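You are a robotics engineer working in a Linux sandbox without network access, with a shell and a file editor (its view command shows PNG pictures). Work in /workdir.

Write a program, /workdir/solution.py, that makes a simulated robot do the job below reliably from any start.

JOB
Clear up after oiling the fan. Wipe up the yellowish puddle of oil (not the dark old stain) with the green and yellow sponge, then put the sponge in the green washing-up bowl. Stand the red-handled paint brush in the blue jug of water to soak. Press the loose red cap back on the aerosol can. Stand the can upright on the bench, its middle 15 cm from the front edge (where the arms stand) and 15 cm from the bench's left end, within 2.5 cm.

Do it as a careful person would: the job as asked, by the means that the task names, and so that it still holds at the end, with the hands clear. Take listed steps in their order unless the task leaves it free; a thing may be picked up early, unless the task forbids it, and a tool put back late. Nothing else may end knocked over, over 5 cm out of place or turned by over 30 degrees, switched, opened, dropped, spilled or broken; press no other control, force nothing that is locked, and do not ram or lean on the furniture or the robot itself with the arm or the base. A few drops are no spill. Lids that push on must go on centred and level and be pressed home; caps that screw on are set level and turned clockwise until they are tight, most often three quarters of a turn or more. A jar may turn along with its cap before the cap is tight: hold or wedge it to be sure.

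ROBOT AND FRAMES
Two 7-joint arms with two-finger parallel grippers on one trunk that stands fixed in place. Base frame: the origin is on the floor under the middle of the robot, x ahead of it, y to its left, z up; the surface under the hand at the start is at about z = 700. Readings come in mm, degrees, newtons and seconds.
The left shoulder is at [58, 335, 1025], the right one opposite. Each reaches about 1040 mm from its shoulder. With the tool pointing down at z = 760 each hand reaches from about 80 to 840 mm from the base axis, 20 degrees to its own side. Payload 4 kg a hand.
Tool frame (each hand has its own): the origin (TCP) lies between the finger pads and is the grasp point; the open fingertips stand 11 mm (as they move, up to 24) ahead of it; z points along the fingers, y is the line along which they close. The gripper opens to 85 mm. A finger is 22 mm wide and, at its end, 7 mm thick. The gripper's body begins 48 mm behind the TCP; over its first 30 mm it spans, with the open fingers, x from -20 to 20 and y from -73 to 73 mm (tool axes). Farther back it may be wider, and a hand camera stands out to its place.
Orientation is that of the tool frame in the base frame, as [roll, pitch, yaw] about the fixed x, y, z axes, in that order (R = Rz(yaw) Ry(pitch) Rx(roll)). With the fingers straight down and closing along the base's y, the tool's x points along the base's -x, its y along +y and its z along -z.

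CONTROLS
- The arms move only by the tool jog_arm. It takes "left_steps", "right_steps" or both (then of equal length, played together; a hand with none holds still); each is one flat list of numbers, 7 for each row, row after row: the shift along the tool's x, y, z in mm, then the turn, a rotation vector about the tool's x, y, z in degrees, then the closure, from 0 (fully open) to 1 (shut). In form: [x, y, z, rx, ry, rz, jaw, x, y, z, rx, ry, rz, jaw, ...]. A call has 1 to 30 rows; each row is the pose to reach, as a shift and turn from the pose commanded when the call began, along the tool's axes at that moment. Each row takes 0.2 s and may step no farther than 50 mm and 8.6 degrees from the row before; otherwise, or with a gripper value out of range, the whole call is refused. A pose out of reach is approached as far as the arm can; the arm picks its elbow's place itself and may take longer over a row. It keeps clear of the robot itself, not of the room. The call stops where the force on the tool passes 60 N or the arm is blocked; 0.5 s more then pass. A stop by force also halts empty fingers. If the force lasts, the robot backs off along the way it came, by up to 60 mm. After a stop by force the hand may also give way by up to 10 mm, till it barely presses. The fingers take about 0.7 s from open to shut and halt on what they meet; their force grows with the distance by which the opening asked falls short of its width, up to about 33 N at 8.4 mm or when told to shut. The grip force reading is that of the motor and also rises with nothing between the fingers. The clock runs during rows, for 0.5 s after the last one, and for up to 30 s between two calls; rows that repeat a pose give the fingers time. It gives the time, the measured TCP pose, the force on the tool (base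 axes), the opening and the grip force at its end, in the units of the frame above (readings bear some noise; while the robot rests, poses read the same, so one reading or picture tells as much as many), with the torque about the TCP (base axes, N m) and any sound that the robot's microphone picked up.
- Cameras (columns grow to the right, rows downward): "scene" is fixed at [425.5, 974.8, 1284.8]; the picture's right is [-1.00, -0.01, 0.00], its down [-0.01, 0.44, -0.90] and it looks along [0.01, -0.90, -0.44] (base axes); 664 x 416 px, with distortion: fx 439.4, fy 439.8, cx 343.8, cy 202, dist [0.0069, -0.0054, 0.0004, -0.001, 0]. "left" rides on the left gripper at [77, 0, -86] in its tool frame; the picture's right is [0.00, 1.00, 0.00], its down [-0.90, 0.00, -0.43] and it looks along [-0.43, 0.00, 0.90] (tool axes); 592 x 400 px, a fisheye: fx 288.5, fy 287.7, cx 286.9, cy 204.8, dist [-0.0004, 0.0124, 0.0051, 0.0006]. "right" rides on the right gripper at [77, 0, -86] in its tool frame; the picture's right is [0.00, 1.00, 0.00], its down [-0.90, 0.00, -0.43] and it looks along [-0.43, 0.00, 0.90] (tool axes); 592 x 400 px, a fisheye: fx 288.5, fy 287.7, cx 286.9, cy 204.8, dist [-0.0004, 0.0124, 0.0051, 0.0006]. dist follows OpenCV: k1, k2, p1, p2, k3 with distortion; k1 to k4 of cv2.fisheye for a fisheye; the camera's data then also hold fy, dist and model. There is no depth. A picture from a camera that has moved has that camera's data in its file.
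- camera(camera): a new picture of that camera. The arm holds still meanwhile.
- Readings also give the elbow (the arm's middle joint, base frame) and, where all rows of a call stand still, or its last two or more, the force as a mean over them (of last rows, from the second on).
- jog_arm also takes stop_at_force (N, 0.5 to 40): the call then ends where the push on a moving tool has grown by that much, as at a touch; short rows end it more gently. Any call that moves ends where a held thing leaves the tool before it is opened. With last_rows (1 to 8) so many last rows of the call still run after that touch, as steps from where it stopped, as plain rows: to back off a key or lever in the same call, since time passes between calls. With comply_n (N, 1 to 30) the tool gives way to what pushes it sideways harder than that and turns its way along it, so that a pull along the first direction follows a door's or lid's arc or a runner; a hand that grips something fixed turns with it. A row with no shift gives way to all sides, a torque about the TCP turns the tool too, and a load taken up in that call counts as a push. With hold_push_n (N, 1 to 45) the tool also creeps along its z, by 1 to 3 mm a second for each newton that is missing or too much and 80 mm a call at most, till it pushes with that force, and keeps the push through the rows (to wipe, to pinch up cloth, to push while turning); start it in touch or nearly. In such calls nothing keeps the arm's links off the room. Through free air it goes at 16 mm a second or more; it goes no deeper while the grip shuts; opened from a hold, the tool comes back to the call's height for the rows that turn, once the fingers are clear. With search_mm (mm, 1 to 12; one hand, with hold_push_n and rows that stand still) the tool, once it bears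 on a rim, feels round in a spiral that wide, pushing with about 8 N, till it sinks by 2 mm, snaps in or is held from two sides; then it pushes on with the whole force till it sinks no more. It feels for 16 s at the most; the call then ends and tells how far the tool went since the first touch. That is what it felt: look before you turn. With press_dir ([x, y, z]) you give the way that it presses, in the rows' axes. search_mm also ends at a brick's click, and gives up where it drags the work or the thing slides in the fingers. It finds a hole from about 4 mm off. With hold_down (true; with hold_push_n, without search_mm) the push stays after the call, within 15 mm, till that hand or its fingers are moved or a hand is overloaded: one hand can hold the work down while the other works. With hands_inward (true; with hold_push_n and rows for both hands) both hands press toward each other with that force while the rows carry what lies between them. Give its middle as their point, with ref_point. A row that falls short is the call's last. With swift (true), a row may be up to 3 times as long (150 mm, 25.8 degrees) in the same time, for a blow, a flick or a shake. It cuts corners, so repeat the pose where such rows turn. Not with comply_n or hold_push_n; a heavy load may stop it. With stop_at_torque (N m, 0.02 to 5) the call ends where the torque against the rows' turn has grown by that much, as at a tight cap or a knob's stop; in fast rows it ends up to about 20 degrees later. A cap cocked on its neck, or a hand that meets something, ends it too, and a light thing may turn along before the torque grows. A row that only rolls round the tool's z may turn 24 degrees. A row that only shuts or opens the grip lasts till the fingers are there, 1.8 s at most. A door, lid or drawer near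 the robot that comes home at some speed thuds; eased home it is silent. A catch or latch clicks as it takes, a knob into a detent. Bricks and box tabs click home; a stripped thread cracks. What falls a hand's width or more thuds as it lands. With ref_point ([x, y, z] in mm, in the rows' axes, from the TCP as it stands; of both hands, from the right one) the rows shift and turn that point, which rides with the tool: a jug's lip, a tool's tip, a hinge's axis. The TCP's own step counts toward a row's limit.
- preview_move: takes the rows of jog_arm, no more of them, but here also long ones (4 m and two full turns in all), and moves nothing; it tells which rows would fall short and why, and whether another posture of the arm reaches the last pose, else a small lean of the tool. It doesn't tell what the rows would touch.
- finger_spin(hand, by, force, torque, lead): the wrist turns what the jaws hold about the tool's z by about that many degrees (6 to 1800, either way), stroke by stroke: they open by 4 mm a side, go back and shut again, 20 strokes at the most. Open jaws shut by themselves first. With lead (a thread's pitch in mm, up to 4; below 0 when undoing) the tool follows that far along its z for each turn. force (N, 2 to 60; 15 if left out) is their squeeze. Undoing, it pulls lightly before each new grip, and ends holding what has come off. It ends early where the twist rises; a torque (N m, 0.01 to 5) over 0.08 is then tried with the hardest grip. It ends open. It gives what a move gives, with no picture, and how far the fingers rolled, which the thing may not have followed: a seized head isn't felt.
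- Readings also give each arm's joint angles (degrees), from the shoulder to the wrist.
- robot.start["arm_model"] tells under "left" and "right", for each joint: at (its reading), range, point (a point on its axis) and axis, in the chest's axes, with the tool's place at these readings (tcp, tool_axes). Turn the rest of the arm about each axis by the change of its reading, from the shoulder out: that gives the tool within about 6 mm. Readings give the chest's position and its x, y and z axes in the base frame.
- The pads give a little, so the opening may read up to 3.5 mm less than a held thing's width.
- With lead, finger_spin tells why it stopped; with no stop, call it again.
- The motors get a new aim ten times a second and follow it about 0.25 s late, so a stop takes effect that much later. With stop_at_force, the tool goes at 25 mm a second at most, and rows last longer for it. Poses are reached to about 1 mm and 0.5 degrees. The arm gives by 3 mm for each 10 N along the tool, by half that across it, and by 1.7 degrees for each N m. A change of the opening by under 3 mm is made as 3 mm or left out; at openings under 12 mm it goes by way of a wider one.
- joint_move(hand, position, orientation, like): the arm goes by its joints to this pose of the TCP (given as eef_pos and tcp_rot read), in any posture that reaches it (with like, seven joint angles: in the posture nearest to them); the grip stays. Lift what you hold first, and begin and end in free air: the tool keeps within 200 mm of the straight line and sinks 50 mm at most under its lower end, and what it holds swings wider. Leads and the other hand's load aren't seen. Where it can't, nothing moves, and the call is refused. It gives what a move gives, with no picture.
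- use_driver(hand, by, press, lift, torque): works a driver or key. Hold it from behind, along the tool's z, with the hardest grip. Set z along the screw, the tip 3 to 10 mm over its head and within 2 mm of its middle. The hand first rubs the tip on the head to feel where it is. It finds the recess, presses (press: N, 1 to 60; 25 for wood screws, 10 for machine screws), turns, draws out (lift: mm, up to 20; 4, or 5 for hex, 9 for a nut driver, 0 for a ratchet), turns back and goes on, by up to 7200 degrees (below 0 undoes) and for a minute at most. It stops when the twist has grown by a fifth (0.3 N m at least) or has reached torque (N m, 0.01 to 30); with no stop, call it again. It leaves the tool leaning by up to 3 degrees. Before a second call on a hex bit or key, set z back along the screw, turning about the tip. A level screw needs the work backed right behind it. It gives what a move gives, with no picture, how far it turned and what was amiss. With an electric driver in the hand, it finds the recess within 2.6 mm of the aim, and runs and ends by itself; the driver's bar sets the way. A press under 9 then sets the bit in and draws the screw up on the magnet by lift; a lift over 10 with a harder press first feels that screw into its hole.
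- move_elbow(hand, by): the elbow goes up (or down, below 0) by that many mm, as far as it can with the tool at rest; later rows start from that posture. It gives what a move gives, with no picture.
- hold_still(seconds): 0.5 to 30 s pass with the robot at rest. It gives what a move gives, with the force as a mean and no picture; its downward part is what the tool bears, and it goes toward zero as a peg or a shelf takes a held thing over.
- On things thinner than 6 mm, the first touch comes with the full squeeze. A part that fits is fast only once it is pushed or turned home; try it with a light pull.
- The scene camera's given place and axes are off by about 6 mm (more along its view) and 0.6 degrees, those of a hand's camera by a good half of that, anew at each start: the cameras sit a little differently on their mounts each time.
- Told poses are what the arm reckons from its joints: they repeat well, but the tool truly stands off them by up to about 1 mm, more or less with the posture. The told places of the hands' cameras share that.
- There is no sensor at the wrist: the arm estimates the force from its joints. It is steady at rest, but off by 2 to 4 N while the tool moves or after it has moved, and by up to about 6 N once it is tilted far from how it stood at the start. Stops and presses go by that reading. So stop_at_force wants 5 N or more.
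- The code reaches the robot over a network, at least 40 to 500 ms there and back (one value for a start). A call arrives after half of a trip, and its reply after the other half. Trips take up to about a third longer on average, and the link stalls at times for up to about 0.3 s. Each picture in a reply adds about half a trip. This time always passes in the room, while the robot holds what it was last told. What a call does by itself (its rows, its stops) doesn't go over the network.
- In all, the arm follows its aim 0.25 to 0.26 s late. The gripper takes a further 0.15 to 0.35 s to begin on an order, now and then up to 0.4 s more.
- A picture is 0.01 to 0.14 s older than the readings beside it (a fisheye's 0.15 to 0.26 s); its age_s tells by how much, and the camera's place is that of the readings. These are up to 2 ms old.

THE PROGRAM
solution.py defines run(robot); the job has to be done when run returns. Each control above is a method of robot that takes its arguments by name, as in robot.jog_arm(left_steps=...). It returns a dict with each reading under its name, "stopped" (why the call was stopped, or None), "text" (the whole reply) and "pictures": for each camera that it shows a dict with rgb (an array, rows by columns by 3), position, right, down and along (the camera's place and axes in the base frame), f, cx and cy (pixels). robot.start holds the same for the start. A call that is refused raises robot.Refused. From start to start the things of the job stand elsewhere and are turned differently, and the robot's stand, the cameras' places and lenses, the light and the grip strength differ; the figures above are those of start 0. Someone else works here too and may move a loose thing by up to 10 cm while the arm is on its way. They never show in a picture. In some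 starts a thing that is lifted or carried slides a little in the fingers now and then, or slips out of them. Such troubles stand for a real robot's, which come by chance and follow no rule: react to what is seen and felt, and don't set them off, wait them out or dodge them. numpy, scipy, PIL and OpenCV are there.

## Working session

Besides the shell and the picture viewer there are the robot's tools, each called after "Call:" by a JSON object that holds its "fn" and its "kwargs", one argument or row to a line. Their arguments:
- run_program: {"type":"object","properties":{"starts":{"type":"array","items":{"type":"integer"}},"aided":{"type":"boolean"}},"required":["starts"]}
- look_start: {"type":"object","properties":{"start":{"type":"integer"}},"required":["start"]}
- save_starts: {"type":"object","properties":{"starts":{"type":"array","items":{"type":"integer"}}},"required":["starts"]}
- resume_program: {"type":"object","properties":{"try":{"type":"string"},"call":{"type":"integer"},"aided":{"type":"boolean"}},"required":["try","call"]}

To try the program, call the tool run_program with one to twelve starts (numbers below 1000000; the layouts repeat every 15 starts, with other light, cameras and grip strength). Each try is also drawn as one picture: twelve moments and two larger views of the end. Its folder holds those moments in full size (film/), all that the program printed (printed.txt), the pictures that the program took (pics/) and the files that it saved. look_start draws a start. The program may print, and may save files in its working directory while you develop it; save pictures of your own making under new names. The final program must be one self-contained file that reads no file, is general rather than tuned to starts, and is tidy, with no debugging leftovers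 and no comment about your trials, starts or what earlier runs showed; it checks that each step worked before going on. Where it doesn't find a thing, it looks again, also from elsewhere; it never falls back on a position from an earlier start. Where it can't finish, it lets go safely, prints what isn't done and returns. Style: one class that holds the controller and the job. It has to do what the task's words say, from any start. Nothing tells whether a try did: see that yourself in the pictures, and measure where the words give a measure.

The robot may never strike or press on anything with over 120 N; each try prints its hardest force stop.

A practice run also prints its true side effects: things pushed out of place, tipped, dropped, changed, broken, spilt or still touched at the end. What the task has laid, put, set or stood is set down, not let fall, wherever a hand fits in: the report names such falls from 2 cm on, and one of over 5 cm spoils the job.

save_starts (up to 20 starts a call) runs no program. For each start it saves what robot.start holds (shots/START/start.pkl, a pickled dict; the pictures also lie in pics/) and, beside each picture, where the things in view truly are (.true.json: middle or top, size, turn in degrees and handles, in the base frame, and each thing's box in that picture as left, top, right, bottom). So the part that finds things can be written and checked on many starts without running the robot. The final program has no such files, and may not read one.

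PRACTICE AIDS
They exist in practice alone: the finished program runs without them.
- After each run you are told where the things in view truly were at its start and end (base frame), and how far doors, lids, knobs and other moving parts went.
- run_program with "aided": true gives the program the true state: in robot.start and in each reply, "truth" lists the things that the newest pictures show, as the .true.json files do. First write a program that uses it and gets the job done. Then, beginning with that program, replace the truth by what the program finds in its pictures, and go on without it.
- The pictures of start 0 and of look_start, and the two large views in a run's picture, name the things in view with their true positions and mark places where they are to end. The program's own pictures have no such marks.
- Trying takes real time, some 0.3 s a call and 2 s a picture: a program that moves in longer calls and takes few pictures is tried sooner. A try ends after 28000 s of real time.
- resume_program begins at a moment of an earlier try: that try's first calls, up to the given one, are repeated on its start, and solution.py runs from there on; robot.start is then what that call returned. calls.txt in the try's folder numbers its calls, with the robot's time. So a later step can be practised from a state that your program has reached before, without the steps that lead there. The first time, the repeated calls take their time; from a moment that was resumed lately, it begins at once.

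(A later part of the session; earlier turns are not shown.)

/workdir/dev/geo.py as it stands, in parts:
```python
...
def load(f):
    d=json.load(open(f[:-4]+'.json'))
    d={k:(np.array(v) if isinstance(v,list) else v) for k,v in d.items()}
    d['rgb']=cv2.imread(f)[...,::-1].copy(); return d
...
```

View /workdir/dev/m1.png

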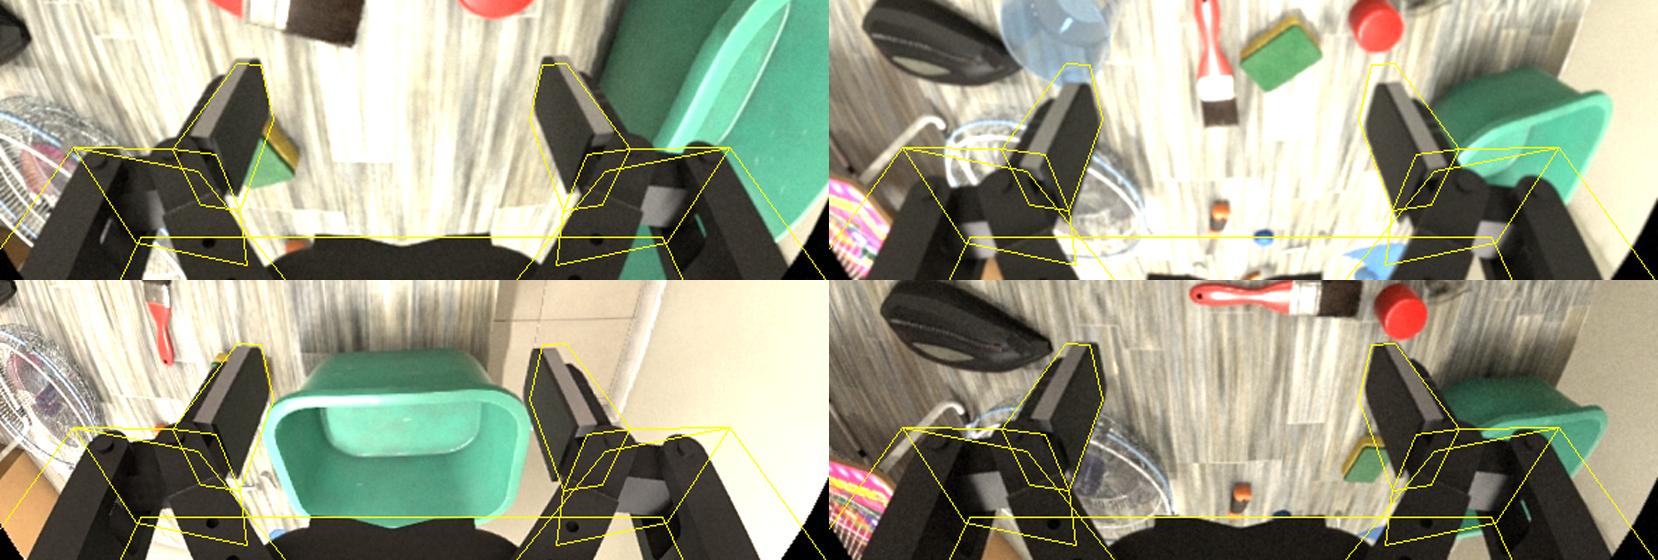

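```bash
cd /workdir; cat > dev/p0_head.py <<'E'
"""Clear the bench after oiling the fan.

Lengths are in mm and angles in degrees, in the robot's base frame.
A hand's pose is [x, y, z, heading, lean_x, lean_y]: the heading is the side on
which its camera sits, the lean is the way in which its fingers tilt from
straight down. A thing's frame is a 4 x 4 matrix at the middle of its foot.
"""
import itertools
from types import SimpleNamespace

import cv2
import numpy as np
from scipy.optimize import least_squares, minimize
from scipy.spatial.transform import Rotation

HANDS = ("left", "right")
SIDE = {"left": 1, "right": -1}
BENCH_Z = 700.0
WORK_AREA = (150.0, 1060.0, -700.0, 560.0)  # x from, x to, y from, y to
FULL_OPENING = 85.0
CAN_HEIGHT = 162.0
CAP_HEIGHT = 46.0
CAPPED_HEIGHT = 169.0
JUG_HEIGHT = 145.0
EDGE_DISTANCE = 150.0

# Each thing is a few upright rounded boxes: colour, middle along the thing,
# half length, half width, corner radius, bottom, top, inset at the bottom.
SHAPES = {
    "sponge": [("sponge", 0, 45, 30, 7, 0, 32, 0)],
    "bowl": [("teal", 0, 168, 148, 78, 0, 140, 28), ("teal", 0, 180, 160, 90, 135, 150, 0)],
    "brush": [("red", -80, 30, 14, 13, 3, 13, 0), ("red", -35, 22, 10.5, 2, 3, 13, 0),
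              ("red", -8, 10, 16, 5, 3, 13, 0), ("red", 8, 8, 22, 3, 3, 13, 0),
              (None, 35, 20, 25, 2, 0, 17, 0), ("dark", 82, 28, 25, 2, 1, 16, 0)],
    "jug": [("blue", 0, 58, 58, 58, 0, JUG_HEIGHT, 11), ("blue", 75, 19, 9, 3, 122, 138, 0),
            ("blue", 87, 7, 9, 5, 40, 130, 0), ("blue", -58, 22, 18, 18, 110, JUG_HEIGHT, 14)],
    "cap": [("red", 0, 33, 33, 33, 0, CAP_HEIGHT, 0)],
    "can": [(None, 0, 33, 33, 33, 0, CAN_HEIGHT, 0)],
    "capped can": [(None, 0, 33, 33, 33, 0, CAPPED_HEIGHT, 0),
                   ("red", 0, 33, 33, 33, CAPPED_HEIGHT - CAP_HEIGHT, CAPPED_HEIGHT, 0)],
}


class BenchClearer:
    """The robot's controller, its perception and the job."""

    def __init__(self, robot):
        self.robot = robot
        self.state = robot.start
        self.opening = {hand: FULL_OPENING for hand in HANDS}
        self.mount = {hand: np.zeros(6) for hand in HANDS}
        self.white = {hand: self.bench_colour(robot.start["pictures"][hand]) for hand in HANDS}
        self.things = {}
        self.load = {hand: None for hand in HANDS}

    # ------------------------------------------------------------- geometry

    @staticmethod
    def frame(x, y, yaw=0.0, z=BENCH_Z):
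        frame = np.eye(4)
        cos, sin = np.cos(np.radians(yaw)), np.sin(np.radians(yaw))
        frame[:2, :2] = [[cos, -sin], [sin, cos]]
        frame[:3, 3] = x, y, z
        return frame

    @staticmethod
    def turn(axis, angle):
        frame = np.eye(4)
        frame[:3, :3] = Rotation.from_euler(axis, angle, degrees=True).as_matrix()
        return frame

    @staticmethod
    def shift(x=0.0, y=0.0, z=0.0):
        frame = np.eye(4)
        frame[:3, 3] = x, y, z
        return frame

    @staticmethod
    def yaw_of(frame):
        return np.degrees(np.arctan2(frame[1, 0], frame[0, 0]))

    @staticmethod
    def way(angle):
        return np.array([np.cos(np.radians(angle)), np.sin(np.radians(angle))])

    @staticmethod
    def carry(frame, points):
        return points @ frame[:3, :3].T + frame[:3, 3]

    def tool_frame(self, pose):
        frame = self.frame(pose[0], pose[1], pose[3], pose[2])
        swing = Rotation.from_rotvec([pose[5], -pose[4], 0], degrees=True).as_matrix()
        frame[:3, :3] = swing @ frame[:3, :3] @ np.diag([1.0, -1.0, -1.0])
        return frame

    def pose_of(self, frame, near=20.0):
        """The pose of a tool frame, with its heading within half a turn of near."""
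        along = frame[:3, 2]
        across = np.hypot(along[0], along[1]) + 1e-12
        lean = along[:2] / across * np.degrees(np.arctan2(across, -along[2]))
        upright = Rotation.from_rotvec([-lean[1], lean[0], 0], degrees=True).as_matrix()
        heading = self.yaw_of(upright @ frame[:3, :3])
        return np.array([*frame[:3, 3], (heading - near + 180) % 360 - 180 + near, *lean])

    @staticmethod
    def outline(part, levels=2):
        """Points round a part of a thing, in the thing's frame."""
        _, middle, length, width, radius, bottom, top, inset = part
        angles = np.radians(np.arange(5, 360, 10) if radius > 15 else np.arange(15, 360, 30))
        ring = np.stack([np.cos(angles), np.sin(angles)], 1)
        corners = np.sign(ring) * [length - radius, width - radius] + [middle, 0]
        return np.vstack([
            np.column_stack([corners + ring * (radius - inset * (1 - share)),
                             np.full(len(ring), bottom + share * (top - bottom))])
            for share in np.linspace(0, 1, levels)])

    @staticmethod
    def tip_ahead(opening):
        """How far the fingertips stand ahead of the TCP."""
        return 57 * np.sqrt(1 - (opening / 114 - 0.087) ** 2) - 31.9

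    def gripper_blocks(self, opening):
        """The corners of the convex pieces of the fingers and the palm, in the tool frame."""
        tip, half = self.tip_ahead(opening), opening / 2
        cuts = [(tip, 11, half, half + 8), (tip - 38, 11, half, half + 12),
                (tip - 50, 19, half - 3, half + 31), (-80, 20, 0, 70)]
        blocks = [[[x * cut[1], side * y, cut[0]] for cut in pair for x in (1, -1) for y in cut[2:]]
                  for side in (1, -1) for pair in zip(cuts, cuts[1:])]
        blocks.append([[x, y, z] for x in (-38, 38) for y in (-30, 30) for z in (-66, -90)])
        return np.array(blocks, float)

E
cat > dev/p1_vision.py <<'E'
    # -------------------------------------------------------------- pictures

    def aim_view(self, picture, mount):
        """A picture's camera, with the error of its mount taken out."""
        told = np.array([picture["right"], picture["down"], picture["along"]], float)
        axes = Rotation.from_rotvec(mount[3:], degrees=True).as_matrix() @ told
        return SimpleNamespace(
            picture=picture, position=picture["position"] + mount[:3] @ told, axes=axes,
            focal=np.array([picture["f"], picture["fy"]]),
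            centre=np.array([picture["cx"], picture["cy"]]), dist=np.array(picture["dist"]))

    @staticmethod
    def project(view, points):
        local = (points - view.position) @ view.axes.T
        across = np.hypot(local[..., 0], local[..., 1]) + 1e-9
        angle = np.minimum(np.arctan2(across, local[..., 2]), 1.7)
        radius = angle * np.polyval([*view.dist[::-1], 1.0], angle ** 2)
        return view.centre + view.focal * local[..., :2] * (radius / across)[..., None]

    @staticmethod
    def cast(view, pixels, z):
        """Where the rays through these pixels meet the height z."""
        flat = (pixels - view.centre) / view.focal
        radius = np.hypot(flat[..., 0], flat[..., 1]) + 1e-9
        angle = radius
        for _ in range(6):
            angle = radius / np.polyval([*view.dist[::-1], 1.0], angle ** 2)
        rays = np.concatenate([flat * (np.sin(angle) / radius)[..., None],
                               np.cos(angle)[..., None]], -1) @ view.axes
        reach = (z - view.position[2]) / np.minimum(rays[..., 2], -1e-3)
        return view.position + rays * reach[..., None]

    def from_above(self, view, image, area, step, z=BENCH_Z):
        """An image redrawn as a plan of the height z: rows run along x, columns along y."""
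        x, y = np.meshgrid(np.arange(area[0], area[1], step), np.arange(area[2], area[3], step),
                           indexing="ij")
        pixels = self.project(view, np.dstack([x, y, np.full(x.shape, z)])).astype(np.float32)
        return cv2.remap(image, pixels[..., 0], pixels[..., 1], cv2.INTER_LINEAR)

    def bench_colour(self, picture):
        """The colour of the pale surface under the hands, which serves as white."""
        view = self.aim_view(picture, np.zeros(6))
        x, y = view.position[:2]
        plan = self.from_above(view, picture["rgb"], (x - 60, x + 160, y - 200, y + 200), 4)
        pixels = plan.reshape(-1, 3).astype(np.float32)
        low, high = np.percentile(pixels.sum(1), [60, 90])
        return np.median(pixels[(pixels.sum(1) >= low) & (pixels.sum(1) <= high)], 0)

    def make_view(self, hand, picture, tool, opening):
        """A picture with its colour maps and a mask of what the gripper leaves free."""
        view = self.aim_view(picture, self.mount[hand])
        view.hand, view.tool, view.opening = hand, tool, opening
        view.rgb = cv2.GaussianBlur(picture["rgb"].astype(np.float32), (0, 0), 0.8) / self.white[hand]
        hue, saturation, value = cv2.split(cv2.cvtColor(view.rgb, cv2.COLOR_RGB2HSV))
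        view.grey = view.rgb.mean(2)

        def tint(middle, width, least):
            near = np.clip((width - np.abs((hue - middle + 180) % 360 - 180)) / 6 + 0.5, 0, 1)
            strong = np.clip((saturation - least) / (0.6 * least) + 0.5, 0, 1)
            return near * strong * np.clip((value - 0.08) / 0.08, 0, 1)

        view.maps = {
            "red": tint(358, 16, 0.3) * np.clip((value - 0.25) / 0.1, 0, 1),
            "sponge": np.maximum(tint(115, 40, 0.2), tint(58, 20, 0.42)),
            "teal": tint(172, 15, 0.2), "blue": tint(214, 20, 0.16),
            "dark": np.clip((0.42 - value) / 0.14 + 0.5, 0, 1)}
        rows, columns = np.indices(hue.shape)
        free = np.hypot(columns - view.centre[0], rows - view.centre[1]) < 1.08 * view.focal[0]
        free = free.astype(np.uint8)
        for block in self.gripper_blocks(opening):
            corners = self.project(view, self.carry(tool, block)).astype(np.int32)
            cv2.fillConvexPoly(free, cv2.convexHull(corners), 0)
        view.free = cv2.erode(free, np.ones((9, 9), np.uint8)).astype(np.float32)
        return view

    def look(self, hand):
        picture = self.robot.camera(camera=hand)["pictures"][hand]
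        return self.make_view(hand, picture, self.tool(hand), self.state[hand + "_opening"])

    def match_bench(self, first, second):
        """Pixels in two views that show the same spots of the bench's grain."""
        step, plans, shared = 1.5, [], 1
        for view in (first, second):
            plan = self.from_above(view, view.grey, WORK_AREA, step)
            plan = cv2.GaussianBlur(plan, (0, 0), 1.2) / (cv2.GaussianBlur(plan, (0, 0), 10) + 0.05)
            plans.append(np.clip(128 + 400 * (plan - 0.94), 0, 255).astype(np.uint8))
            shared = shared * (self.from_above(view, view.free, WORK_AREA, step) > 0.99)
        shared = cv2.erode(shared.astype(np.uint8), np.ones((21, 21), np.uint8))
        spots = cv2.goodFeaturesToTrack(plans[0], 600, 0.002, 10, mask=shared, blockSize=9)
        if spots is None:
            return np.zeros((0, 2)), np.zeros((0, 2))
        there = cv2.calcOpticalFlowPyrLK(*plans, spots, None, winSize=(25, 25), maxLevel=2)[0]
        back = cv2.calcOpticalFlowPyrLK(*plans[::-1], there, None, winSize=(25, 25), maxLevel=2)[0]
        good = (np.linalg.norm(back - spots, axis=2) < 0.5) & (np.linalg.norm(there - spots, axis=2) < 16)
        pixels = []
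        for view, found in ((first, spots[good]), (second, there[good])):
            places = found[:, ::-1] * step + WORK_AREA[::2]
            pixels.append(self.project(view, np.column_stack([places, np.full(len(places), BENCH_Z)])))
        return pixels

    def calibrate(self, hand, views):
        """Find how a camera sits on its mount, so that all its views agree on the bench."""
        pairs = list(itertools.combinations(range(len(views)), 2))
        for scales in ((4.0, 1.5), (1.0, 0.5)):
            matches = [self.match_bench(views[i], views[j]) for i, j in pairs]

            def misfit(mount):
                aimed = [self.aim_view(view.picture, mount) for view in views]
                gaps = [self.cast(aimed[i], a, BENCH_Z) - self.cast(aimed[j], b, BENCH_Z)
                        for (i, j), (a, b) in zip(pairs, matches)]
                return np.concatenate([np.vstack(gaps)[:, :2].ravel(), mount / [4, 4, 4, 0.4, 0.4, 0.4]])

            for scale in scales:
                self.mount[hand] = least_squares(misfit, self.mount[hand], loss="cauchy", f_scale=scale).x
            views = [self.make_view(hand, view.picture, view.tool, view.opening) for view in views]
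        return views

    # -------------------------------------------------------- finding things

    def silhouettes(self, view, parts, frame):
        """For each colour of a thing: where it lies in the picture and its drawn shape there."""
        height, width = view.grey.shape
        for colour, outlines in parts.items():
            pixels = [self.project(view, self.carry(frame, points)) for points in outlines]
            left, top = np.maximum(np.vstack(pixels).min(0) - 8, 0).astype(int)
            right, bottom = np.minimum(np.vstack(pixels).max(0) + 9, [width, height]).astype(int)
            if right <= left or bottom <= top:
                continue
            canvas = np.zeros((3 * (bottom - top), 3 * (right - left)), np.uint8)
            for points in pixels:
                corners = np.round(((points - [left, top]) * 3 + 1) * 16).astype(np.int32)
                cv2.fillConvexPoly(canvas, cv2.convexHull(corners), 255, shift=4)
            shape = cv2.resize(canvas, (right - left, bottom - top), interpolation=cv2.INTER_AREA)
            yield colour, np.s_[top:bottom, left:right], shape.astype(np.float32) / 255

    def coloured_parts(self, name):
        parts = {}
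        for part in SHAPES[name]:
            if part[0]:
                parts.setdefault(part[0], []).append(self.outline(part))
        return parts

    def overlap(self, views, parts, frame):
        return sum(float((shape * view.free[box] * (view.maps[colour][box] - 0.5)).sum())
                   for view in views for colour, box, shape in self.silhouettes(view, parts, frame))

    def likeness(self, view, name, frame):
        """How well a view shows the thing there (up to 1); None if it is mostly out of sight."""
        parts = self.coloured_parts(name)
        points = self.carry(frame, np.vstack([p for outlines in parts.values() for p in outlines]))
        if self.in_sight(view, points).mean() < 0.45:
            return None
        scores = []
        for colour, box, shape in self.silhouettes(view, parts, frame):
            band = cv2.dilate(shape, np.ones((13, 13))) - cv2.dilate(shape, np.ones((5, 5)))
            inside, outside = shape * view.free[box], band * view.free[box]
            if inside.sum() > 20:
                scores.append((inside * view.maps[colour][box]).sum() / inside.sum()
                              - (outside * view.maps[colour][box]).sum() / (outside.sum() + 1))
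        return float(np.mean(scores)) if scores else None

    def in_sight(self, view, points):
        pixels = self.project(view, points).astype(np.float32)[None]
        return cv2.remap(view.free, pixels[..., 0], pixels[..., 1], cv2.INTER_NEAREST)[0]

    def fit(self, name, views, frame_for, start, steps):
        """Vary a few numbers until the thing's shape covers its colours in the views."""
        parts = self.coloured_parts(name)
        best = np.array(start, float)
        for share in (1.0, 0.3):
            simplex = np.vstack([best, best + np.diag(steps) * share])
            best = minimize(lambda values: -self.overlap(views, parts, frame_for(*values)), best,
                            method="Nelder-Mead",
                            options={"initial_simplex": simplex, "xatol": 0.1, "fatol": 1.0}).x
        return best

    def guesses(self, name, views):
        """Rough places for a thing, one for each patch of its main colour."""
        colour, outlines = next(iter(self.coloured_parts(name).items()))
        points = np.vstack(outlines)
        z = BENCH_Z + points[:, 2].mean()
        least, places = 0.15 * np.ptp(points[:, 0]) * np.ptp(points[:, 1]), []
        for view in views:
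            plan = self.from_above(view, view.maps[colour] * view.free, WORK_AREA, 3, z) > 0.5
            plan = cv2.morphologyEx(plan.astype(np.uint8), cv2.MORPH_OPEN, np.ones((3, 3)))
            _, _, stats, middles = cv2.connectedComponentsWithStats(plan)
            for area, middle in zip(9 * stats[1:, 4], 3 * middles[1:, ::-1] + WORK_AREA[::2]):
                if area > least and all(np.hypot(*(middle - other)) > 25 for other in places):
                    places.append(middle)
        return places, points[:, 0].mean()

    def spot(self, name, views):
        """The frame of a thing as the views show it, or None."""
        if name == "can":
            return self.spot_can(views)
        parts = self.coloured_parts(name)
        places, offset = self.guesses(name, views)
        yaws = {"cap": [0], "capped can": [0], "brush": range(0, 360, 15),
                "jug": range(0, 360, 15)}.get(name, range(0, 180, 15))
        best, best_score = None, 0.45
        for place in places:
            values = [*place, 0]
            for back in (offset, 0):
                tries = [[*(values[:2] - back * self.way(yaw)), yaw] for yaw in yaws] + [values]
                values = max(tries, key=lambda v: self.overlap(views, parts, self.frame(*v)))
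                if self.overlap(views, parts, self.frame(*values)) > 0 or back:
                    values = self.fit(name, views, self.frame, values, [10, 10, 8])
            frame = self.frame(*values)
            scores = [s for s in (self.likeness(view, name, frame) for view in views) if s is not None]
            if scores and (max(scores) + np.mean(scores)) / 2 > best_score:
                best, best_score = frame, (max(scores) + np.mean(scores)) / 2
        self.last_score = best_score
        return best

    @staticmethod
    def ring(inner, outer, step):
        """A filter that takes the mean over a ring."""
        span = np.arange(-int(outer / step) - 1, int(outer / step) + 2) * step
        radius = np.hypot(*np.meshgrid(span, span))
        weights = np.clip(np.minimum(radius - inner, outer - radius) / step + 0.5, 0, 1)
        return (weights / weights.sum()).astype(np.float32)

    def spot_can(self, views):
        """The bare can: a white nozzle on a darker dome, over a red foot."""
        step, total, count, foot = 2.0, 0, 0, 0
        for view in views:
            plan = self.from_above(view, view.grey, WORK_AREA, step, BENCH_Z + CAN_HEIGHT - 4)
            seen = self.from_above(view, view.free, WORK_AREA, step, BENCH_Z + CAN_HEIGHT - 4) > 0.99
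            around = cv2.filter2D(plan, -1, self.ring(10, 20, step))
            nozzle = (cv2.filter2D(plan, -1, self.ring(-step, 6, step)) - around) / (around + 0.4)
            total = total + seen * np.clip(cv2.dilate(nozzle, np.ones((3, 3))), -0.1, 0.4)
            count = count + seen
            red = self.from_above(view, view.maps["red"], WORK_AREA, step, BENCH_Z + 6)
            foot = np.maximum(foot, cv2.filter2D(red, -1, self.ring(27, 35, step)))
        score = cv2.GaussianBlur(total / (count + 0.5) + 0.5 * np.minimum(foot, 0.25), (0, 0), 1)
        peak = np.unravel_index(score.argmax(), score.shape)
        self.last_score = score.max(); self.dbg = score
        if score.max() < 0.25:
            return None
        return self.frame(*(np.array(peak) * step + WORK_AREA[::2]))

    def nozzle_from_above(self, view, frame):
        """The can's exact frame from a view close over its nozzle, or None."""
        step, (x, y) = 0.25, frame[:2, 3]
        area = (x - 32, x + 32, y - 32, y + 32)
        plan = self.from_above(view, view.grey, area, step, BENCH_Z + CAN_HEIGHT - 1)
        score = (cv2.filter2D(plan, -1, self.ring(4.5, 7.3, step))
                 - cv2.filter2D(plan, -1, self.ring(7.7, 10, step)))[48:-48, 48:-48]
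        peak = np.array(np.unravel_index(score.argmax(), score.shape)) + 48
        self.last_score = score.max()
        return self.frame(*(peak * step + area[::2])) if score.max() > 0.25 else None

    def oil_plan(self, view, area, step):
        """How yellow the pale top is, seen from above, and where that can be told."""
        red, green, blue = cv2.split(cv2.GaussianBlur(self.from_above(view, view.rgb, area, step),
                                                      (0, 0), 2 / step))
        yellow = (green - blue) / (green + 0.02)
        usable = ((self.from_above(view, view.free, area, step) > 0.99) & (green > 0.45)
                  & (np.abs(red - green) < 0.07 * green) & (yellow < 0.36))
        return yellow, usable, (red - green) / (green + 0.02)

    def spot_puddle(self, views):
        """Points of the largest yellowish patch that has bare top all round it, or None."""
        step, best = 2.0, None
        for view in views:
            yellow, usable, redder = self.oil_plan(view, WORK_AREA, step)
            oily = (usable & (yellow > 0.1) & (redder < 0.012)).astype(np.uint8)
            count, labels = cv2.connectedComponents(cv2.morphologyEx(oily, cv2.MORPH_OPEN, np.ones((5, 5))))
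            for label in range(1, count):
                patch = (labels == label).astype(np.uint8)
                band = cv2.dilate(patch, np.ones((19, 19))) > cv2.dilate(patch, np.ones((9, 9)))
                points = np.argwhere(patch) * step + WORK_AREA[::2]
                if (len(points) > 100 and np.ptp(points, axis=0).max() < 220
                        and (usable & (np.abs(yellow) < 0.06))[band].mean() > 0.6
                        and (best is None or len(points) > len(best))):
                    best = points
        return best

E
cat > dev/test_find.py <<'E'
import sys,pickle,json,time; sys.path.insert(0,'dev')
from types import SimpleNamespace
exec(open('dev/p0_head.py').read()+open('dev/p1_vision.py').read())
NAMES={'sponge':'sponge','bowl':'washing up bowl','brush':'paint brush','jug':'measuring jug','can':'penetrating oil can','cap':'lid'}
for s in map(int,sys.argv[1:]):
    d=pickle.load(open(f'shots/{s}/start.pkl','rb'))
    T={t['name']:t for k in ('left','right','scene') for t in json.load(open(f'shots/{s}/pics/000_{k}.true.json'))['things']}
    top=np.array(T['clear left end of the bench']['top']); T['lid']={'centre':top+[65,-150,0]}
    b=BenchClearer(SimpleNamespace(start=d)); V=[]
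    for h in HANDS:
        F=np.eye(4); F[:3,:3]=Rotation.from_euler('xyz',d[h+'_tcp_rot'],degrees=True).as_matrix(); F[:3,3]=d[h+'_eef_pos']
        V.append(b.make_view(h,d['pictures'][h],F,85))
    o=[]; t=time.time()
    for n,m in NAMES.items():
        f=b.spot(n,V)
        if f is None: o.append(f'{n}: NONE {b.last_score:.2f}'); continue
        e=f[:2,3]-T[m]['centre'][:2]; dy=(b.yaw_of(f)-T[m].get('yaw',0)+180)%360-180
        x=''
        if n=='can':
            sc=b.dbg.copy(); p=np.unravel_index(sc.argmax(),sc.shape); sc[max(p[0]-15,0):p[0]+15,p[1]-15:p[1]+15]=0; x=f'/{sc.max():.2f}'
        o.append(f'{n}: {e[0]:.0f},{e[1]:.0f}'+(f' {dy:.0f}d' if n in('bowl','brush','jug') else '')+f' q{b.last_score:.2f}'+x)
    p=b.spot_puddle(V)
    print(s,' | '.join(o),'pud',None if p is None else ((p.mean(0)-top[:2]).round(),len(p)*4),f'{time.time()-t:.1f}s')
E
python3 dev/test_find.py 0 1 2 3 4 5 6 7 8 9 10 11 12 13 14
```

```text
0 sponge: -5,-1 q0.88 | bowl: -3,3 0d q0.94 | brush: -6,-2 0d q0.82 | jug: 7,-5 2d q0.72 | can: -1,-1 q0.40/0.28 | cap: -5,1 q0.81 pud (array([-133., -118.]), 2936) 1.9s
1 sponge: 2,-6 q0.91 | bowl: 11,-5 -5d q0.90 | brush: 2,-3 0d q0.86 | jug: -10,-14 2d q0.79 | can: 1,-6 q0.42/0.27 | cap: -1,-4 q0.82 pud (array([-125., -114.]), 2976) 1.7s
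2 sponge: 2,-5 q0.94 | bowl: 2,-2 180d q0.96 | brush: 3,-5 -0d q0.84 | jug: 10,-11 -1d q0.82 | can: 0,-2 q0.35/0.29 | cap: 1,-5 q0.86 pud (array([-122., -113.]), 3612) 2.6s
3 sponge: -1,-5 q0.91 | bowl: 3,-2 -1d q0.96 | brush: 3,-5 -0d q0.87 | jug: -3,-16 -1d q0.82 | can: 0,-6 q0.43/0.31 | cap: 0,-4 q0.91 pud (array([-122., -114.]), 3000) 1.7s
4 sponge: 1,1 q0.92 | bowl: NONE 0.45 | brush: -1,2 0d q0.79 | jug: 19,-2 147d q0.79 | can: 1,1 q0.36/0.28 | cap: -1,1 q0.87 pud (array([-125., -107.]), 2936) 1.4s
5 sponge: -2,4 q0.90 | bowl: 16,9 -96d q0.83 | brush: -5,5 0d q0.78 | jug: 1,-9 0d q0.86 | can: 0,2 q0.38/0.34 | cap: -4,5 q0.88 pud (array([-125., -106.]), 2836) 2.2s
6 sponge: 0,-1 q0.91 | bowl: 6,-0 -1d q0.96 | brush: -0,1 -0d q0.87 | jug: 3,-18 0d q0.86 | can: -3,0 q0.35/0.26 | cap: -5,1 q0.87 pud (array([-130., -107.]), 3180) 1.5s
7 sponge: -2,1 q0.91 | bowl: 5,-4 -3d q0.96 | brush: 1,-0 0d q0.84 | jug: 6,-16 0d q0.86 | can: -1,0 q0.40/0.32 | cap: -2,-1 q0.91 pud (array([-124., -111.]), 2988) 1.9s
8 sponge: -6,1 q0.83 | bowl: 12,-7 -7d q0.94 | brush: -4,0 -0d q0.83 | jug: 2,16 -2d q0.85 | can: 1,4 q0.37/0.32 | cap: -3,2 q0.89 pud (array([-127., -109.]), 2900) 2.0s
9 sponge: -8,-3 q0.69 | bowl: 8,-3 180d q0.92 | brush: -7,-3 -0d q0.77 | jug: -7,6 -1d q0.85 | can: -3,-3 q0.31/0.26 | cap: -6,-1 q0.87 pud (array([-131., -108.]), 3108) 1.7s
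10 sponge: -4,-4 q0.91 | bowl: 1,-3 1d q0.96 | brush: -5,-5 -0d q0.87 | jug: -20,-27 -122d q0.67 | can: -3,-3 q0.41/0.27 | cap: -5,-3 q0.89 pud (array([-131., -116.]), 2960) 1.9s
11 sponge: -1,2 q0.90 | bowl: 9,-1 0d q0.90 | brush: -6,-2 -0d q0.78 | jug: -4,9 -1d q0.80 | can: -1,-2 q0.38/0.29 | cap: -5,-1 q0.87 pud (array([-130., -111.]), 3008) 2.0s
12 sponge: 4,-0 q0.93 | bowl: 7,-3 -179d q0.95 | brush: 1,-0 1d q0.80 | jug: -8,-10 4d q0.85 | can: 1,-1 q0.35/0.30 | cap: -1,-1 q0.86 pud (array([-125., -111.]), 3088) 1.7s
13 sponge: 2,-5 q0.91 | bowl: 1,-4 -179d q0.97 | brush: 0,-9 0d q0.83 | jug: -9,-27 0d q0.79 | can: -1,-7 q0.42/0.28 | cap: -1,-6 q0.88 pud (array([-126., -116.]), 2840) 1.8s
14 sponge: 3,1 q0.85 | bowl: NONE 0.45 | brush: 1,-0 1d q0.84 | jug: -8,3 2d q0.83 | can: 0,-1 q0.32/0.27 | cap: -3,-1 q0.84 pud (array([-126., -107.]), 3040) 1.8s
```

```bash
cd /workdir; cat > dev/p2_motion.py <<'E'
    # ---------------------------------------------------------------- moving

    def tool(self, hand):
        frame = self.shift(*self.state[hand + "_eef_pos"])
        frame[:3, :3] = Rotation.from_euler("xyz", self.state[hand + "_tcp_rot"], degrees=True).as_matrix()
        return frame

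    def pose(self, hand):
        return self.pose_of(self.tool(hand), near=self.state[hand + "_joint angles"][6])

    def rows(self, hand, poses):
        back, rows = np.linalg.inv(self.tool(hand)), []
        for pose in poses:
            step = back @ self.tool_frame(pose)
            rows += [*step[:3, 3], *Rotation.from_matrix(step[:3, :3]).as_rotvec(degrees=True),
                     1 - self.opening[hand] / FULL_OPENING]
        return {hand + "_steps": [round(float(value), 3) for value in rows]}

    def jog(self, hand, poses, **options):
        """Play poses as the rows of one call. Tells whether a guarded move touched something."""
        self.state = self.robot.jog_arm(**self.rows(hand, poses), **options)
        stopped = self.state["stopped"]
        if stopped and not options:
            raise RuntimeError(f"the {hand} hand was stopped: {stopped}")
        return bool(stopped)

    def move(self, hand, goal, speed=140.0, **options):
        """Go straight to a pose, easing in and out."""
        while True:
            start = self.pose(hand)
            gap = goal - start
            count = max(np.linalg.norm(gap[:3]) / (0.2 * speed), (abs(gap[3]) + np.hypot(*gap[4:])) / 5.2, 2)
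            legs = int(np.ceil(count / 30))
            shares = np.linspace(0, 1, int(np.ceil(count / legs)) + 1)[1:]
            if not options:
                shares = shares * shares * (3 - 2 * shares)
            if self.jog(hand, start + np.outer(shares / legs, gap), **options):
                return True
            miss = self.pose(hand) - start - gap / legs
            if not options and np.abs(miss).max() > 20:
                raise RuntimeError(f"the {hand} hand fell short of its aim")
            if legs == 1:
                return False

    def set_fingers(self, hand, opening):
        self.opening[hand] = opening
        self.jog(hand, [self.pose(hand)] * 4)
        return self.state[hand + "_opening"]

    def can_follow(self, hand, waypoints):
        poses, last = [], self.pose(hand)
        for pose in waypoints:
            count = int((abs(pose[3] - last[3]) + np.hypot(*(pose[4:] - last[4:]))) // 40) + 1
            poses += list(np.linspace(last, pose, count + 1)[1:])
            last = pose
        try:
            return "fall short" not in self.robot.preview_move(**self.rows(hand, poses))["text"]
        except self.robot.Refused:
            return False

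    def arm(self, hand):
        """The shoulder's place, and the lengths of upper arm, forearm and hand."""
        model = self.robot.start["arm_model"][hand]
        joints = np.array([*model["point"][1::2], model["tcp"]])
        return joints[0] + self.robot.start["chest position"], np.linalg.norm(np.diff(joints, axis=0), axis=1)

    def strain(self, hand, tool):
        """How awkward a tool frame is for the arm: 0 is easy, infinity is out of reach."""
        shoulder, (upper, fore, length) = self.arm(hand)
        wrist = tool[:3, 3] - length * tool[:3, 2]
        span = np.linalg.norm(wrist - shoulder)
        if not 275 < span < upper + fore - 10 or abs(wrist[1]) > 700:
            return np.inf
        line = (wrist - shoulder) / span
        up = np.array([0, 0, 1]) - line[2] * line
        along = (upper ** 2 - fore ** 2 + span ** 2) / (2 * span)
        elbow = shoulder + along * line + np.sqrt(upper ** 2 - along ** 2) * up / np.linalg.norm(up)
        bend = np.degrees(np.arccos(np.clip((wrist - elbow) @ tool[:3, 2] / fore, -1, 1)))
        if bend > 112:
            return np.inf
        return (max(span - (upper + fore - 40), 0) / 6 + max(350 - span, 0) / 10
                + max(bend - 90, 0) / 3 + max(abs(wrist[1]) - 550, 0) / 15)

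    def hand_points(self, hand, opening):
        """Points on the gripper, its camera, the wrist and what it holds, in the tool frame."""
        blocks = self.gripper_blocks(opening)
        points = [blocks.reshape(-1, 3), (blocks[:, :4] + blocks[:, 4:]).reshape(-1, 3) / 2,
                  list(itertools.product((60, 82, 100), (-22, 0, 22), (-76, -100, -122))),
                  list(itertools.product((-78,), (-45, 0, 45), (-145, -180))),
                  [[*self.way(angle) * (42 if z > -150 else 49), z]
                   for angle in range(0, 360, 30) for z in range(-90, -360, -22)]]
        if self.load[hand]:
            name, hold = self.load[hand]
            points += [self.carry(hold, self.outline(part, 3)[::2]) for part in SHAPES[name]]
        return np.vstack(points)

    def room(self, points, skip=(), inside=None):
        """The least distance from these points to the things on the bench."""
        least = 200.0
        for name, frame in self.things.items():
            if name in skip:
                continue
            local = (points - frame[:3, 3]) @ frame[:3, :3]
            for _, middle, length, width, radius, bottom, top, inset in SHAPES[name][:1 if name == inside else None]:
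                beyond = np.abs(local[:, :2] - [middle, 0]) - [length - radius, width - radius]
                side = (np.linalg.norm(np.maximum(beyond, 0), axis=1) + np.minimum(beyond.max(1), 0) - radius
                        + inset * np.clip((top - local[:, 2]) / (top - bottom), 0, 1))
                above = np.maximum(bottom - local[:, 2], local[:, 2] - top)
                if name == inside:
                    side, above = -side - 3, local[:, 2] - SHAPES[name][-1][6]
                gap = np.hypot(np.maximum(side, 0), np.maximum(above, 0)) + np.minimum(np.maximum(side, above), 0)
                least = min(least, gap.min())
        return least

    def sweep(self, points, waypoints):
        """Where points of the hand pass on the way through these poses."""
        poses = [waypoints[0]]
        for first, second in zip(waypoints, waypoints[1:]):
            count = int(max(np.linalg.norm((second - first)[:3]) / 30, np.abs(second - first)[3:].max() / 10)) + 1
            poses += list(np.linspace(first, second, count + 1)[1:])
        return np.vstack([self.carry(self.tool_frame(pose), points) for pose in poses])

    def raised(self, hand, pose, z):
        """A pose lifted to the height z, and drawn in as far as the arm's length asks."""
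        shoulder, (upper, fore, length) = self.arm(hand)
        pose = np.array([*pose[:2], max(pose[2], z), *pose[3:]])
        arm = pose[:3] - length * self.tool_frame(pose)[:3, 2] - shoulder
        most = np.sqrt(max((upper + fore - 11) ** 2 - arm[2] ** 2, 1))
        pose[:2] -= arm[:2] * max(1 - most / np.hypot(*arm[:2]), 0)
        return pose

    def route(self, hand, goal):
        """Waypoints to a pose: straight if it is near, else over the top of everything."""
        start, points = self.pose(hand), self.hand_points(hand, self.opening[hand])
        need = min(25, *(self.room(self.sweep(points, [pose])) - 6 for pose in (start, goal)))
        near = np.hypot(*(goal - start)[:2]) < 130 and np.abs(goal - start)[3:].max() < 35
        for z in [0] + list(range(900, 1200, 30)):
            top = [self.raised(hand, start, z), self.raised(hand, goal, z)] if z else [start, goal]
            if ((near and not z or self.sweep(points, top)[:, 2].min() > BENCH_Z + 185)
                    and self.room(self.sweep(points, [start, *top, goal])) > need):
                return [pose for pose, end in zip(top, (start, goal)) if np.abs(pose - end).max() > 1] + [goal]
        return None

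    def go_to_best(self, hand, plans):
        """Go to the first pose of the cheapest plan that the arm can follow, and return that plan.

        A plan is a cost and a list of tool frames. None is returned if no plan will do.
        """
        heading, options = self.pose(hand)[3], []
        for cost, frames in plans:
            first = self.pose_of(frames[0])
            cost += (max(self.strain(hand, frame) for frame in frames) + abs(first[3] - heading) / 45
                     + max(abs(first[3] - 20) - 130, 0) / 8)
            if np.isfinite(cost):
                options.append((cost, [self.pose_of(frame, first[3]) for frame in frames]))
        tried = []
        for _, poses in sorted(options, key=lambda option: option[0]):
            if len(tried) >= 20:
                break
            if any(np.abs(poses[0] - other).max() < 12 for other in tried):
                continue
            tried.append(poses[0])
            route = self.route(hand, poses[0])
            if route and self.can_follow(hand, route + poses[1:]):
                for pose in route:
                    self.move(hand, pose)
                return poses
        return None

    def hover_camera(self, hand, x, y, z, leans=(0, 15, 30, 45), headings=range(-120, 181, 30)):
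        """Bring a hand's camera to a place, looking down, and take a picture there."""
        plans, points = [], self.hand_points(hand, self.opening[hand])
        for heading, lean in itertools.product(headings, leans):
            tool = self.frame(x, y, heading, z) @ self.turn("y", -lean) @ self.turn("x", 180) @ self.shift(-77, 0, 86)
            if self.room(self.carry(tool, points)) > 25:
                plans.append((abs(lean - leans[0]) / 8, [tool]))
        return self.look(hand) if self.go_to_best(hand, plans) else None

    def park(self, hand):
        """Take a hand up and out to its own side."""
        plans = [(0, [self.frame(400, SIDE[hand] * 430, heading, 1100) @ self.turn("x", 180)])
                 for heading in range(-90, 181, 30)]
        if np.abs(self.pose(hand)[:3] - plans[0][1][0][:3, 3]).max() > 20 and not self.go_to_best(hand, plans):
            raise RuntimeError(f"the {hand} hand finds no way out")

    def take_turn(self, hand):
        self.park("left" if hand == "right" else "right")

E
cat > dev/x1.py <<'E'
    # ------------------------------------------------------------------ job

    def survey(self):
        views = []
        tours = {"left": [(330, 300, 1170, 135), (420, 150, 1000, 70), (680, 150, 1180, 0)],
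                 "right": [(400, -330, 1170, 120), (520, -200, 1000, 60), (700, -170, 1150, 0)]}
        for hand in HANDS:
            own = [self.look(hand)]
            for x, y, z, heading in tours[hand]:
                view = self.hover_camera(hand, x, y, z, (15, 0, 30), (heading,))
                if view: own.append(view)
            views += self.calibrate(hand, own)
            print('mount', hand, self.mount[hand].round(2), len(own))
            if hand == 'left': self.park(hand)
        for name in ("bowl", "jug", "can", "cap", "brush", "sponge"):
            self.things[name] = self.spot(name, views)
            self.report(name)
        self.puddle = self.spot_puddle(views)
        print('puddle', self.puddle.mean(0), len(self.puddle) * 4)

    def report(self, name, f=None):
        f = self.things[name] if f is None else f
        print('  ', name, f[:3, 3].round(1), round(self.yaw_of(f), 1), 'q', round(float(self.last_score), 2))

    def grips(self, hand, name, alongs, twists, pitches, rolls, width, opening, gap, price):
        """Plans to take a thing from the bench: hover, grip."""
        plans, points = [], self.hand_points(hand, opening)
        tips = np.vstack([self.gripper_blocks(w)[[0, 3], :4].reshape(-1, 3) for w in (width, opening)])
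        for along, twist, pitch, roll in itertools.product(alongs, twists, pitches, rolls):
            tool = (self.things[name] @ self.shift(along) @ self.turn("z", twist) @ self.turn("x", roll)
                    @ self.turn("y", -pitch) @ self.turn("x", 180) @ self.shift(z=10 - self.tip_ahead(width)))
            tool[2, 3] += BENCH_Z + gap - self.carry(tool, tips)[:, 2].min()
            cost = price(along, twist, pitch, roll)
            if np.isfinite(cost + self.strain(hand, tool)):
                hover = tool @ self.shift(z=-85)
                swept = np.vstack([self.carry(tool @ self.shift(z=-back), points) for back in (0, 28, 56, 85)])
                room = self.room(swept, skip=(name,))
                if room > 3:
                    plans.append((cost + max(25 - room, 0) / 2, [hover, tool]))
        return plans

    def pick(self, hand, name, opening, squeeze, plan):
        self.set_fingers(hand, opening)
        poses = self.go_to_best(hand, plan())
        if not poses: raise RuntimeError('no grip for ' + name)
        view = self.look(hand)
        old = self.things[name]
        new = self.frame(*self.fit(name, [view], self.frame, [*old[:2, 3], self.yaw_of(old)], [5, 5, 4]))
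        if name == 'cap': new[:3, :3] = old[:3, :3]
        self.last_score = self.likeness(view, name, new); self.report(name, new)
        hover, grip = [self.pose_of(new @ np.linalg.inv(old) @ self.tool_frame(p), p[3]) for p in poses]
        print('grip', grip.round(1))
        self.move(hand, hover)
        self.move(hand, grip + (hover - grip) * 0.5)
        self.move(hand, grip, 25, stop_at_force=12)
        self.set_fingers(hand, squeeze)
        hold = np.linalg.inv(self.tool(hand)) @ new
        self.load[hand] = (name, hold); del self.things[name]
        self.look(hand)
        self.move(hand, self.raised(hand, hover, hover[2]))
        self.look(hand)

    def run(self):
        self.survey()
        hand = 'right'
        self.take_turn(hand)
        price = lambda a, t, p, r: abs(a) / 10 + abs((t + 90) % 180 - 90) / 4 + abs(p - 10) / 8 + abs(r) / 2
        self.pick(hand, 'sponge', 80, 50, lambda: self.grips(hand, 'sponge', (0,), (0, 180), (0, 10, 20, 30, 40), (0, -7, 7), 55, 80, 10, price))
        hold = self.load[hand][1]; c = self.puddle.mean(0)
        points = self.hand_points(hand, 55)
        plans = []
        for yaw in range(0, 360, 15):
            fr = [self.frame(*c, yaw, BENCH_Z + z) @ self.shift(0, y) @ np.linalg.inv(hold) for y, z in ((0, 25), (0, 0), (25, 0), (-25, 0))]
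            room = self.room(np.vstack([self.carry(f, points) for f in fr]))
            if room > 5: plans.append((max(35 - room, 0), fr))
        up, down, a, b = self.go_to_best(hand, plans)
        def check():
            self.move(hand, up + [0, 0, 30, 0, 0, 0])
            self.move(hand, self.raised(hand, up, 910)); p = self.pose(hand); p[:2] -= 90 * self.way(p[3]); self.move(hand, p); self.look(hand)
            self.move(hand, self.raised(hand, up, 910)); self.move(hand, up)
        self.move(hand, down - [0, 0, 6, 0, 0, 0], 12, stop_at_force=6)
        self.jog(hand, [self.pose(hand)] * 10, hold_push_n=8)
        check()
        for k in range(2):
            self.move(hand, down - [0, 0, 6, 0, 0, 0], 12, stop_at_force=6)
            p = self.pose(hand)
            self.jog(hand, [p + (a - down) * np.sin(t) for t in np.linspace(0, 4 * np.pi, 31)[1:]], hold_push_n=8)
            check()
        self.move(hand, down, 12, stop_at_force=6)
        self.set_fingers(hand, 80); self.things['sponge'] = self.tool(hand) @ hold; self.load[hand] = None
        self.move(hand, up + [0, 0, 60, 0, 0, 0]); self.look(hand)
        # brush
        price = lambda a, t, p, r: abs(p + 15) / 8
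        self.pick(hand, 'brush', 60, 0, lambda: self.grips(hand, 'brush', (-75,), (180,), (-15, -8, 0), (0,), 26, 60, 2, price))
        hold = self.load[hand][1]; jug = self.things['jug']; points = self.hand_points(hand, 50); plans = []
        for yaw in range(0, 360, 15):
            fr = [self.frame(*jug[:2, 3], yaw, BENCH_Z + z) @ self.turn('y', 72) @ self.shift(-110, 0, -8) @ np.linalg.inv(hold) for z in (190, 8)]
            fr.append(fr[1] @ self.shift(z=-60))
            room = self.room(self.carry(fr[1], points), skip=('jug',))
            spout = abs((yaw - self.yaw_of(jug) + 180) % 360 - 180)
            if room > 20: plans.append((6 * (spout < 40), fr))
        up, down, out = self.go_to_best(hand, plans)
        self.look(hand); self.look('left'); self.robot.camera(camera='scene')
        self.move(hand, down + [0, 0, 40, 0, 0, 0], 60)
        self.move(hand, down, 15, stop_at_force=8)
        self.look(hand)
        self.set_fingers(hand, 55); self.things['brush'] = self.tool(hand) @ hold; self.load[hand] = None
        self.move(hand, out, 50); self.look(hand)
        self.move(hand, self.raised(hand, out, 1050)); self.look(hand)
        # cap
        hand = 'left'; self.take_turn(hand)
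        can = self.things['can']
        for h in (0, 0, 170):
            view = self.hover_camera(hand, *can[:2, 3], BENCH_Z + CAN_HEIGHT + 150, (0,), (h,))
            can = self.nozzle_from_above(view, can); self.report('can', can)
        self.things['can'] = can
        self.pick(hand, 'cap', 85, 60, lambda: self.grips(hand, 'cap', (0,), range(0, 360, 15), (0,), (0,), 66, 85, 14, lambda *a: 0))
        hold = self.load[hand][1]; print(hold.round(2))
        plans = [(0, [self.frame(*can[:2, 3], yaw, BENCH_Z + z) @ np.linalg.inv(hold) for z in (195, 120)]) for yaw in range(0, 360, 15)]
        up, down = self.go_to_best(hand, plans)
        self.look(hand); self.move(hand, up); print('down', down.round(1))
        self.move(hand, down + [0, 0, 25, 0, 0, 0], 25, stop_at_force=6)
        self.move(hand, down, 8, stop_at_force=6)
        self.look(hand)
        for f in (10, 20, 30, 40):
            self.jog(hand, [self.pose(hand)] * 6, hold_push_n=f)
        self.look(hand)
        self.set_fingers(hand, 85); self.load[hand] = None; self.look(hand)
        self.move(hand, up); self.look(hand)
        self.move(hand, down)
        self.move(hand, down - [0, 0, 50, 0, 0, 0], 8, stop_at_force=8)
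        self.move(hand, self.pose(hand) + [0, 0, 5, 0, 0, 0])
        self.set_fingers(hand, 58); self.look(hand)
        self.move(hand, self.pose(hand) + [0, 0, 12, 0, 0, 0]); self.state = self.robot.hold_still(seconds=1); print(self.state['left_ft_force'])
        p = self.pose(hand); p[:2] = 370, 300
        self.move(hand, p, 60); self.look(hand)
        self.move(hand, p - [0, 0, 16, 0, 0, 0], 8, stop_at_force=7)
        self.set_fingers(hand, 85); self.move(hand, self.raised(hand, p, 950)); self.look(hand)
E
cat > dev/tail.py <<'E'


class Traced(BenchClearer):
    def jog(self, hand, poses, **options):
        try:
            return super().jog(hand, poses, **options)
        finally:
            s = self.state
            extra = {k: v for k, v in s.items() if not k.startswith(('left_', 'right_', 'chest')) and 'joints allow' not in k and k not in ('text', 'pictures', 'truth', 'clock') and v is not None}
            print(f"#{self.robot.n} {s['clock']:.0f}s/{time.time() - T0:.0f} {hand[0]} {self.pose(hand).round(1).tolist()} F{s[hand + '_ft_force']} o{s[hand + '_opening']} g{s[hand + '_grasp_force']}", options or '', extra or '')

    def look(self, hand):
        view = super().look(hand)
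        self.robot.pics += 1
        print(f"#{self.robot.n} look {hand} pic{self.robot.pics}")
        with open('views.pkl', 'ab') as f:
            pickle.dump((self.robot.n, hand, view.picture, view.tool, view.opening, self.mount[hand], self.white[hand], dict(self.things), self.load[hand]), f)
        return view


class Counting:
    def __init__(self, robot):
        self._r, self.n, self.pics = robot, 0, 0

    def __getattr__(self, k):
        v = getattr(self._r, k)
        if k in ('start', 'Refused'):
            return v
        def call(**a):
            self.n += 1
            r = v(**a)
            if k == 'preview_move' and 'fall short' in r['text']: print('   preview:', r['text'][:170])
            return r
        return call


import time, pickle
T0 = time.time()


def run(robot):
    Traced(Counting(robot)).run()
E
cat dev/p0_head.py dev/p1_vision.py dev/p2_motion.py dev/x1.py dev/tail.py > solution.py; python3 -c "import solution"
```

```text
(no output)
```

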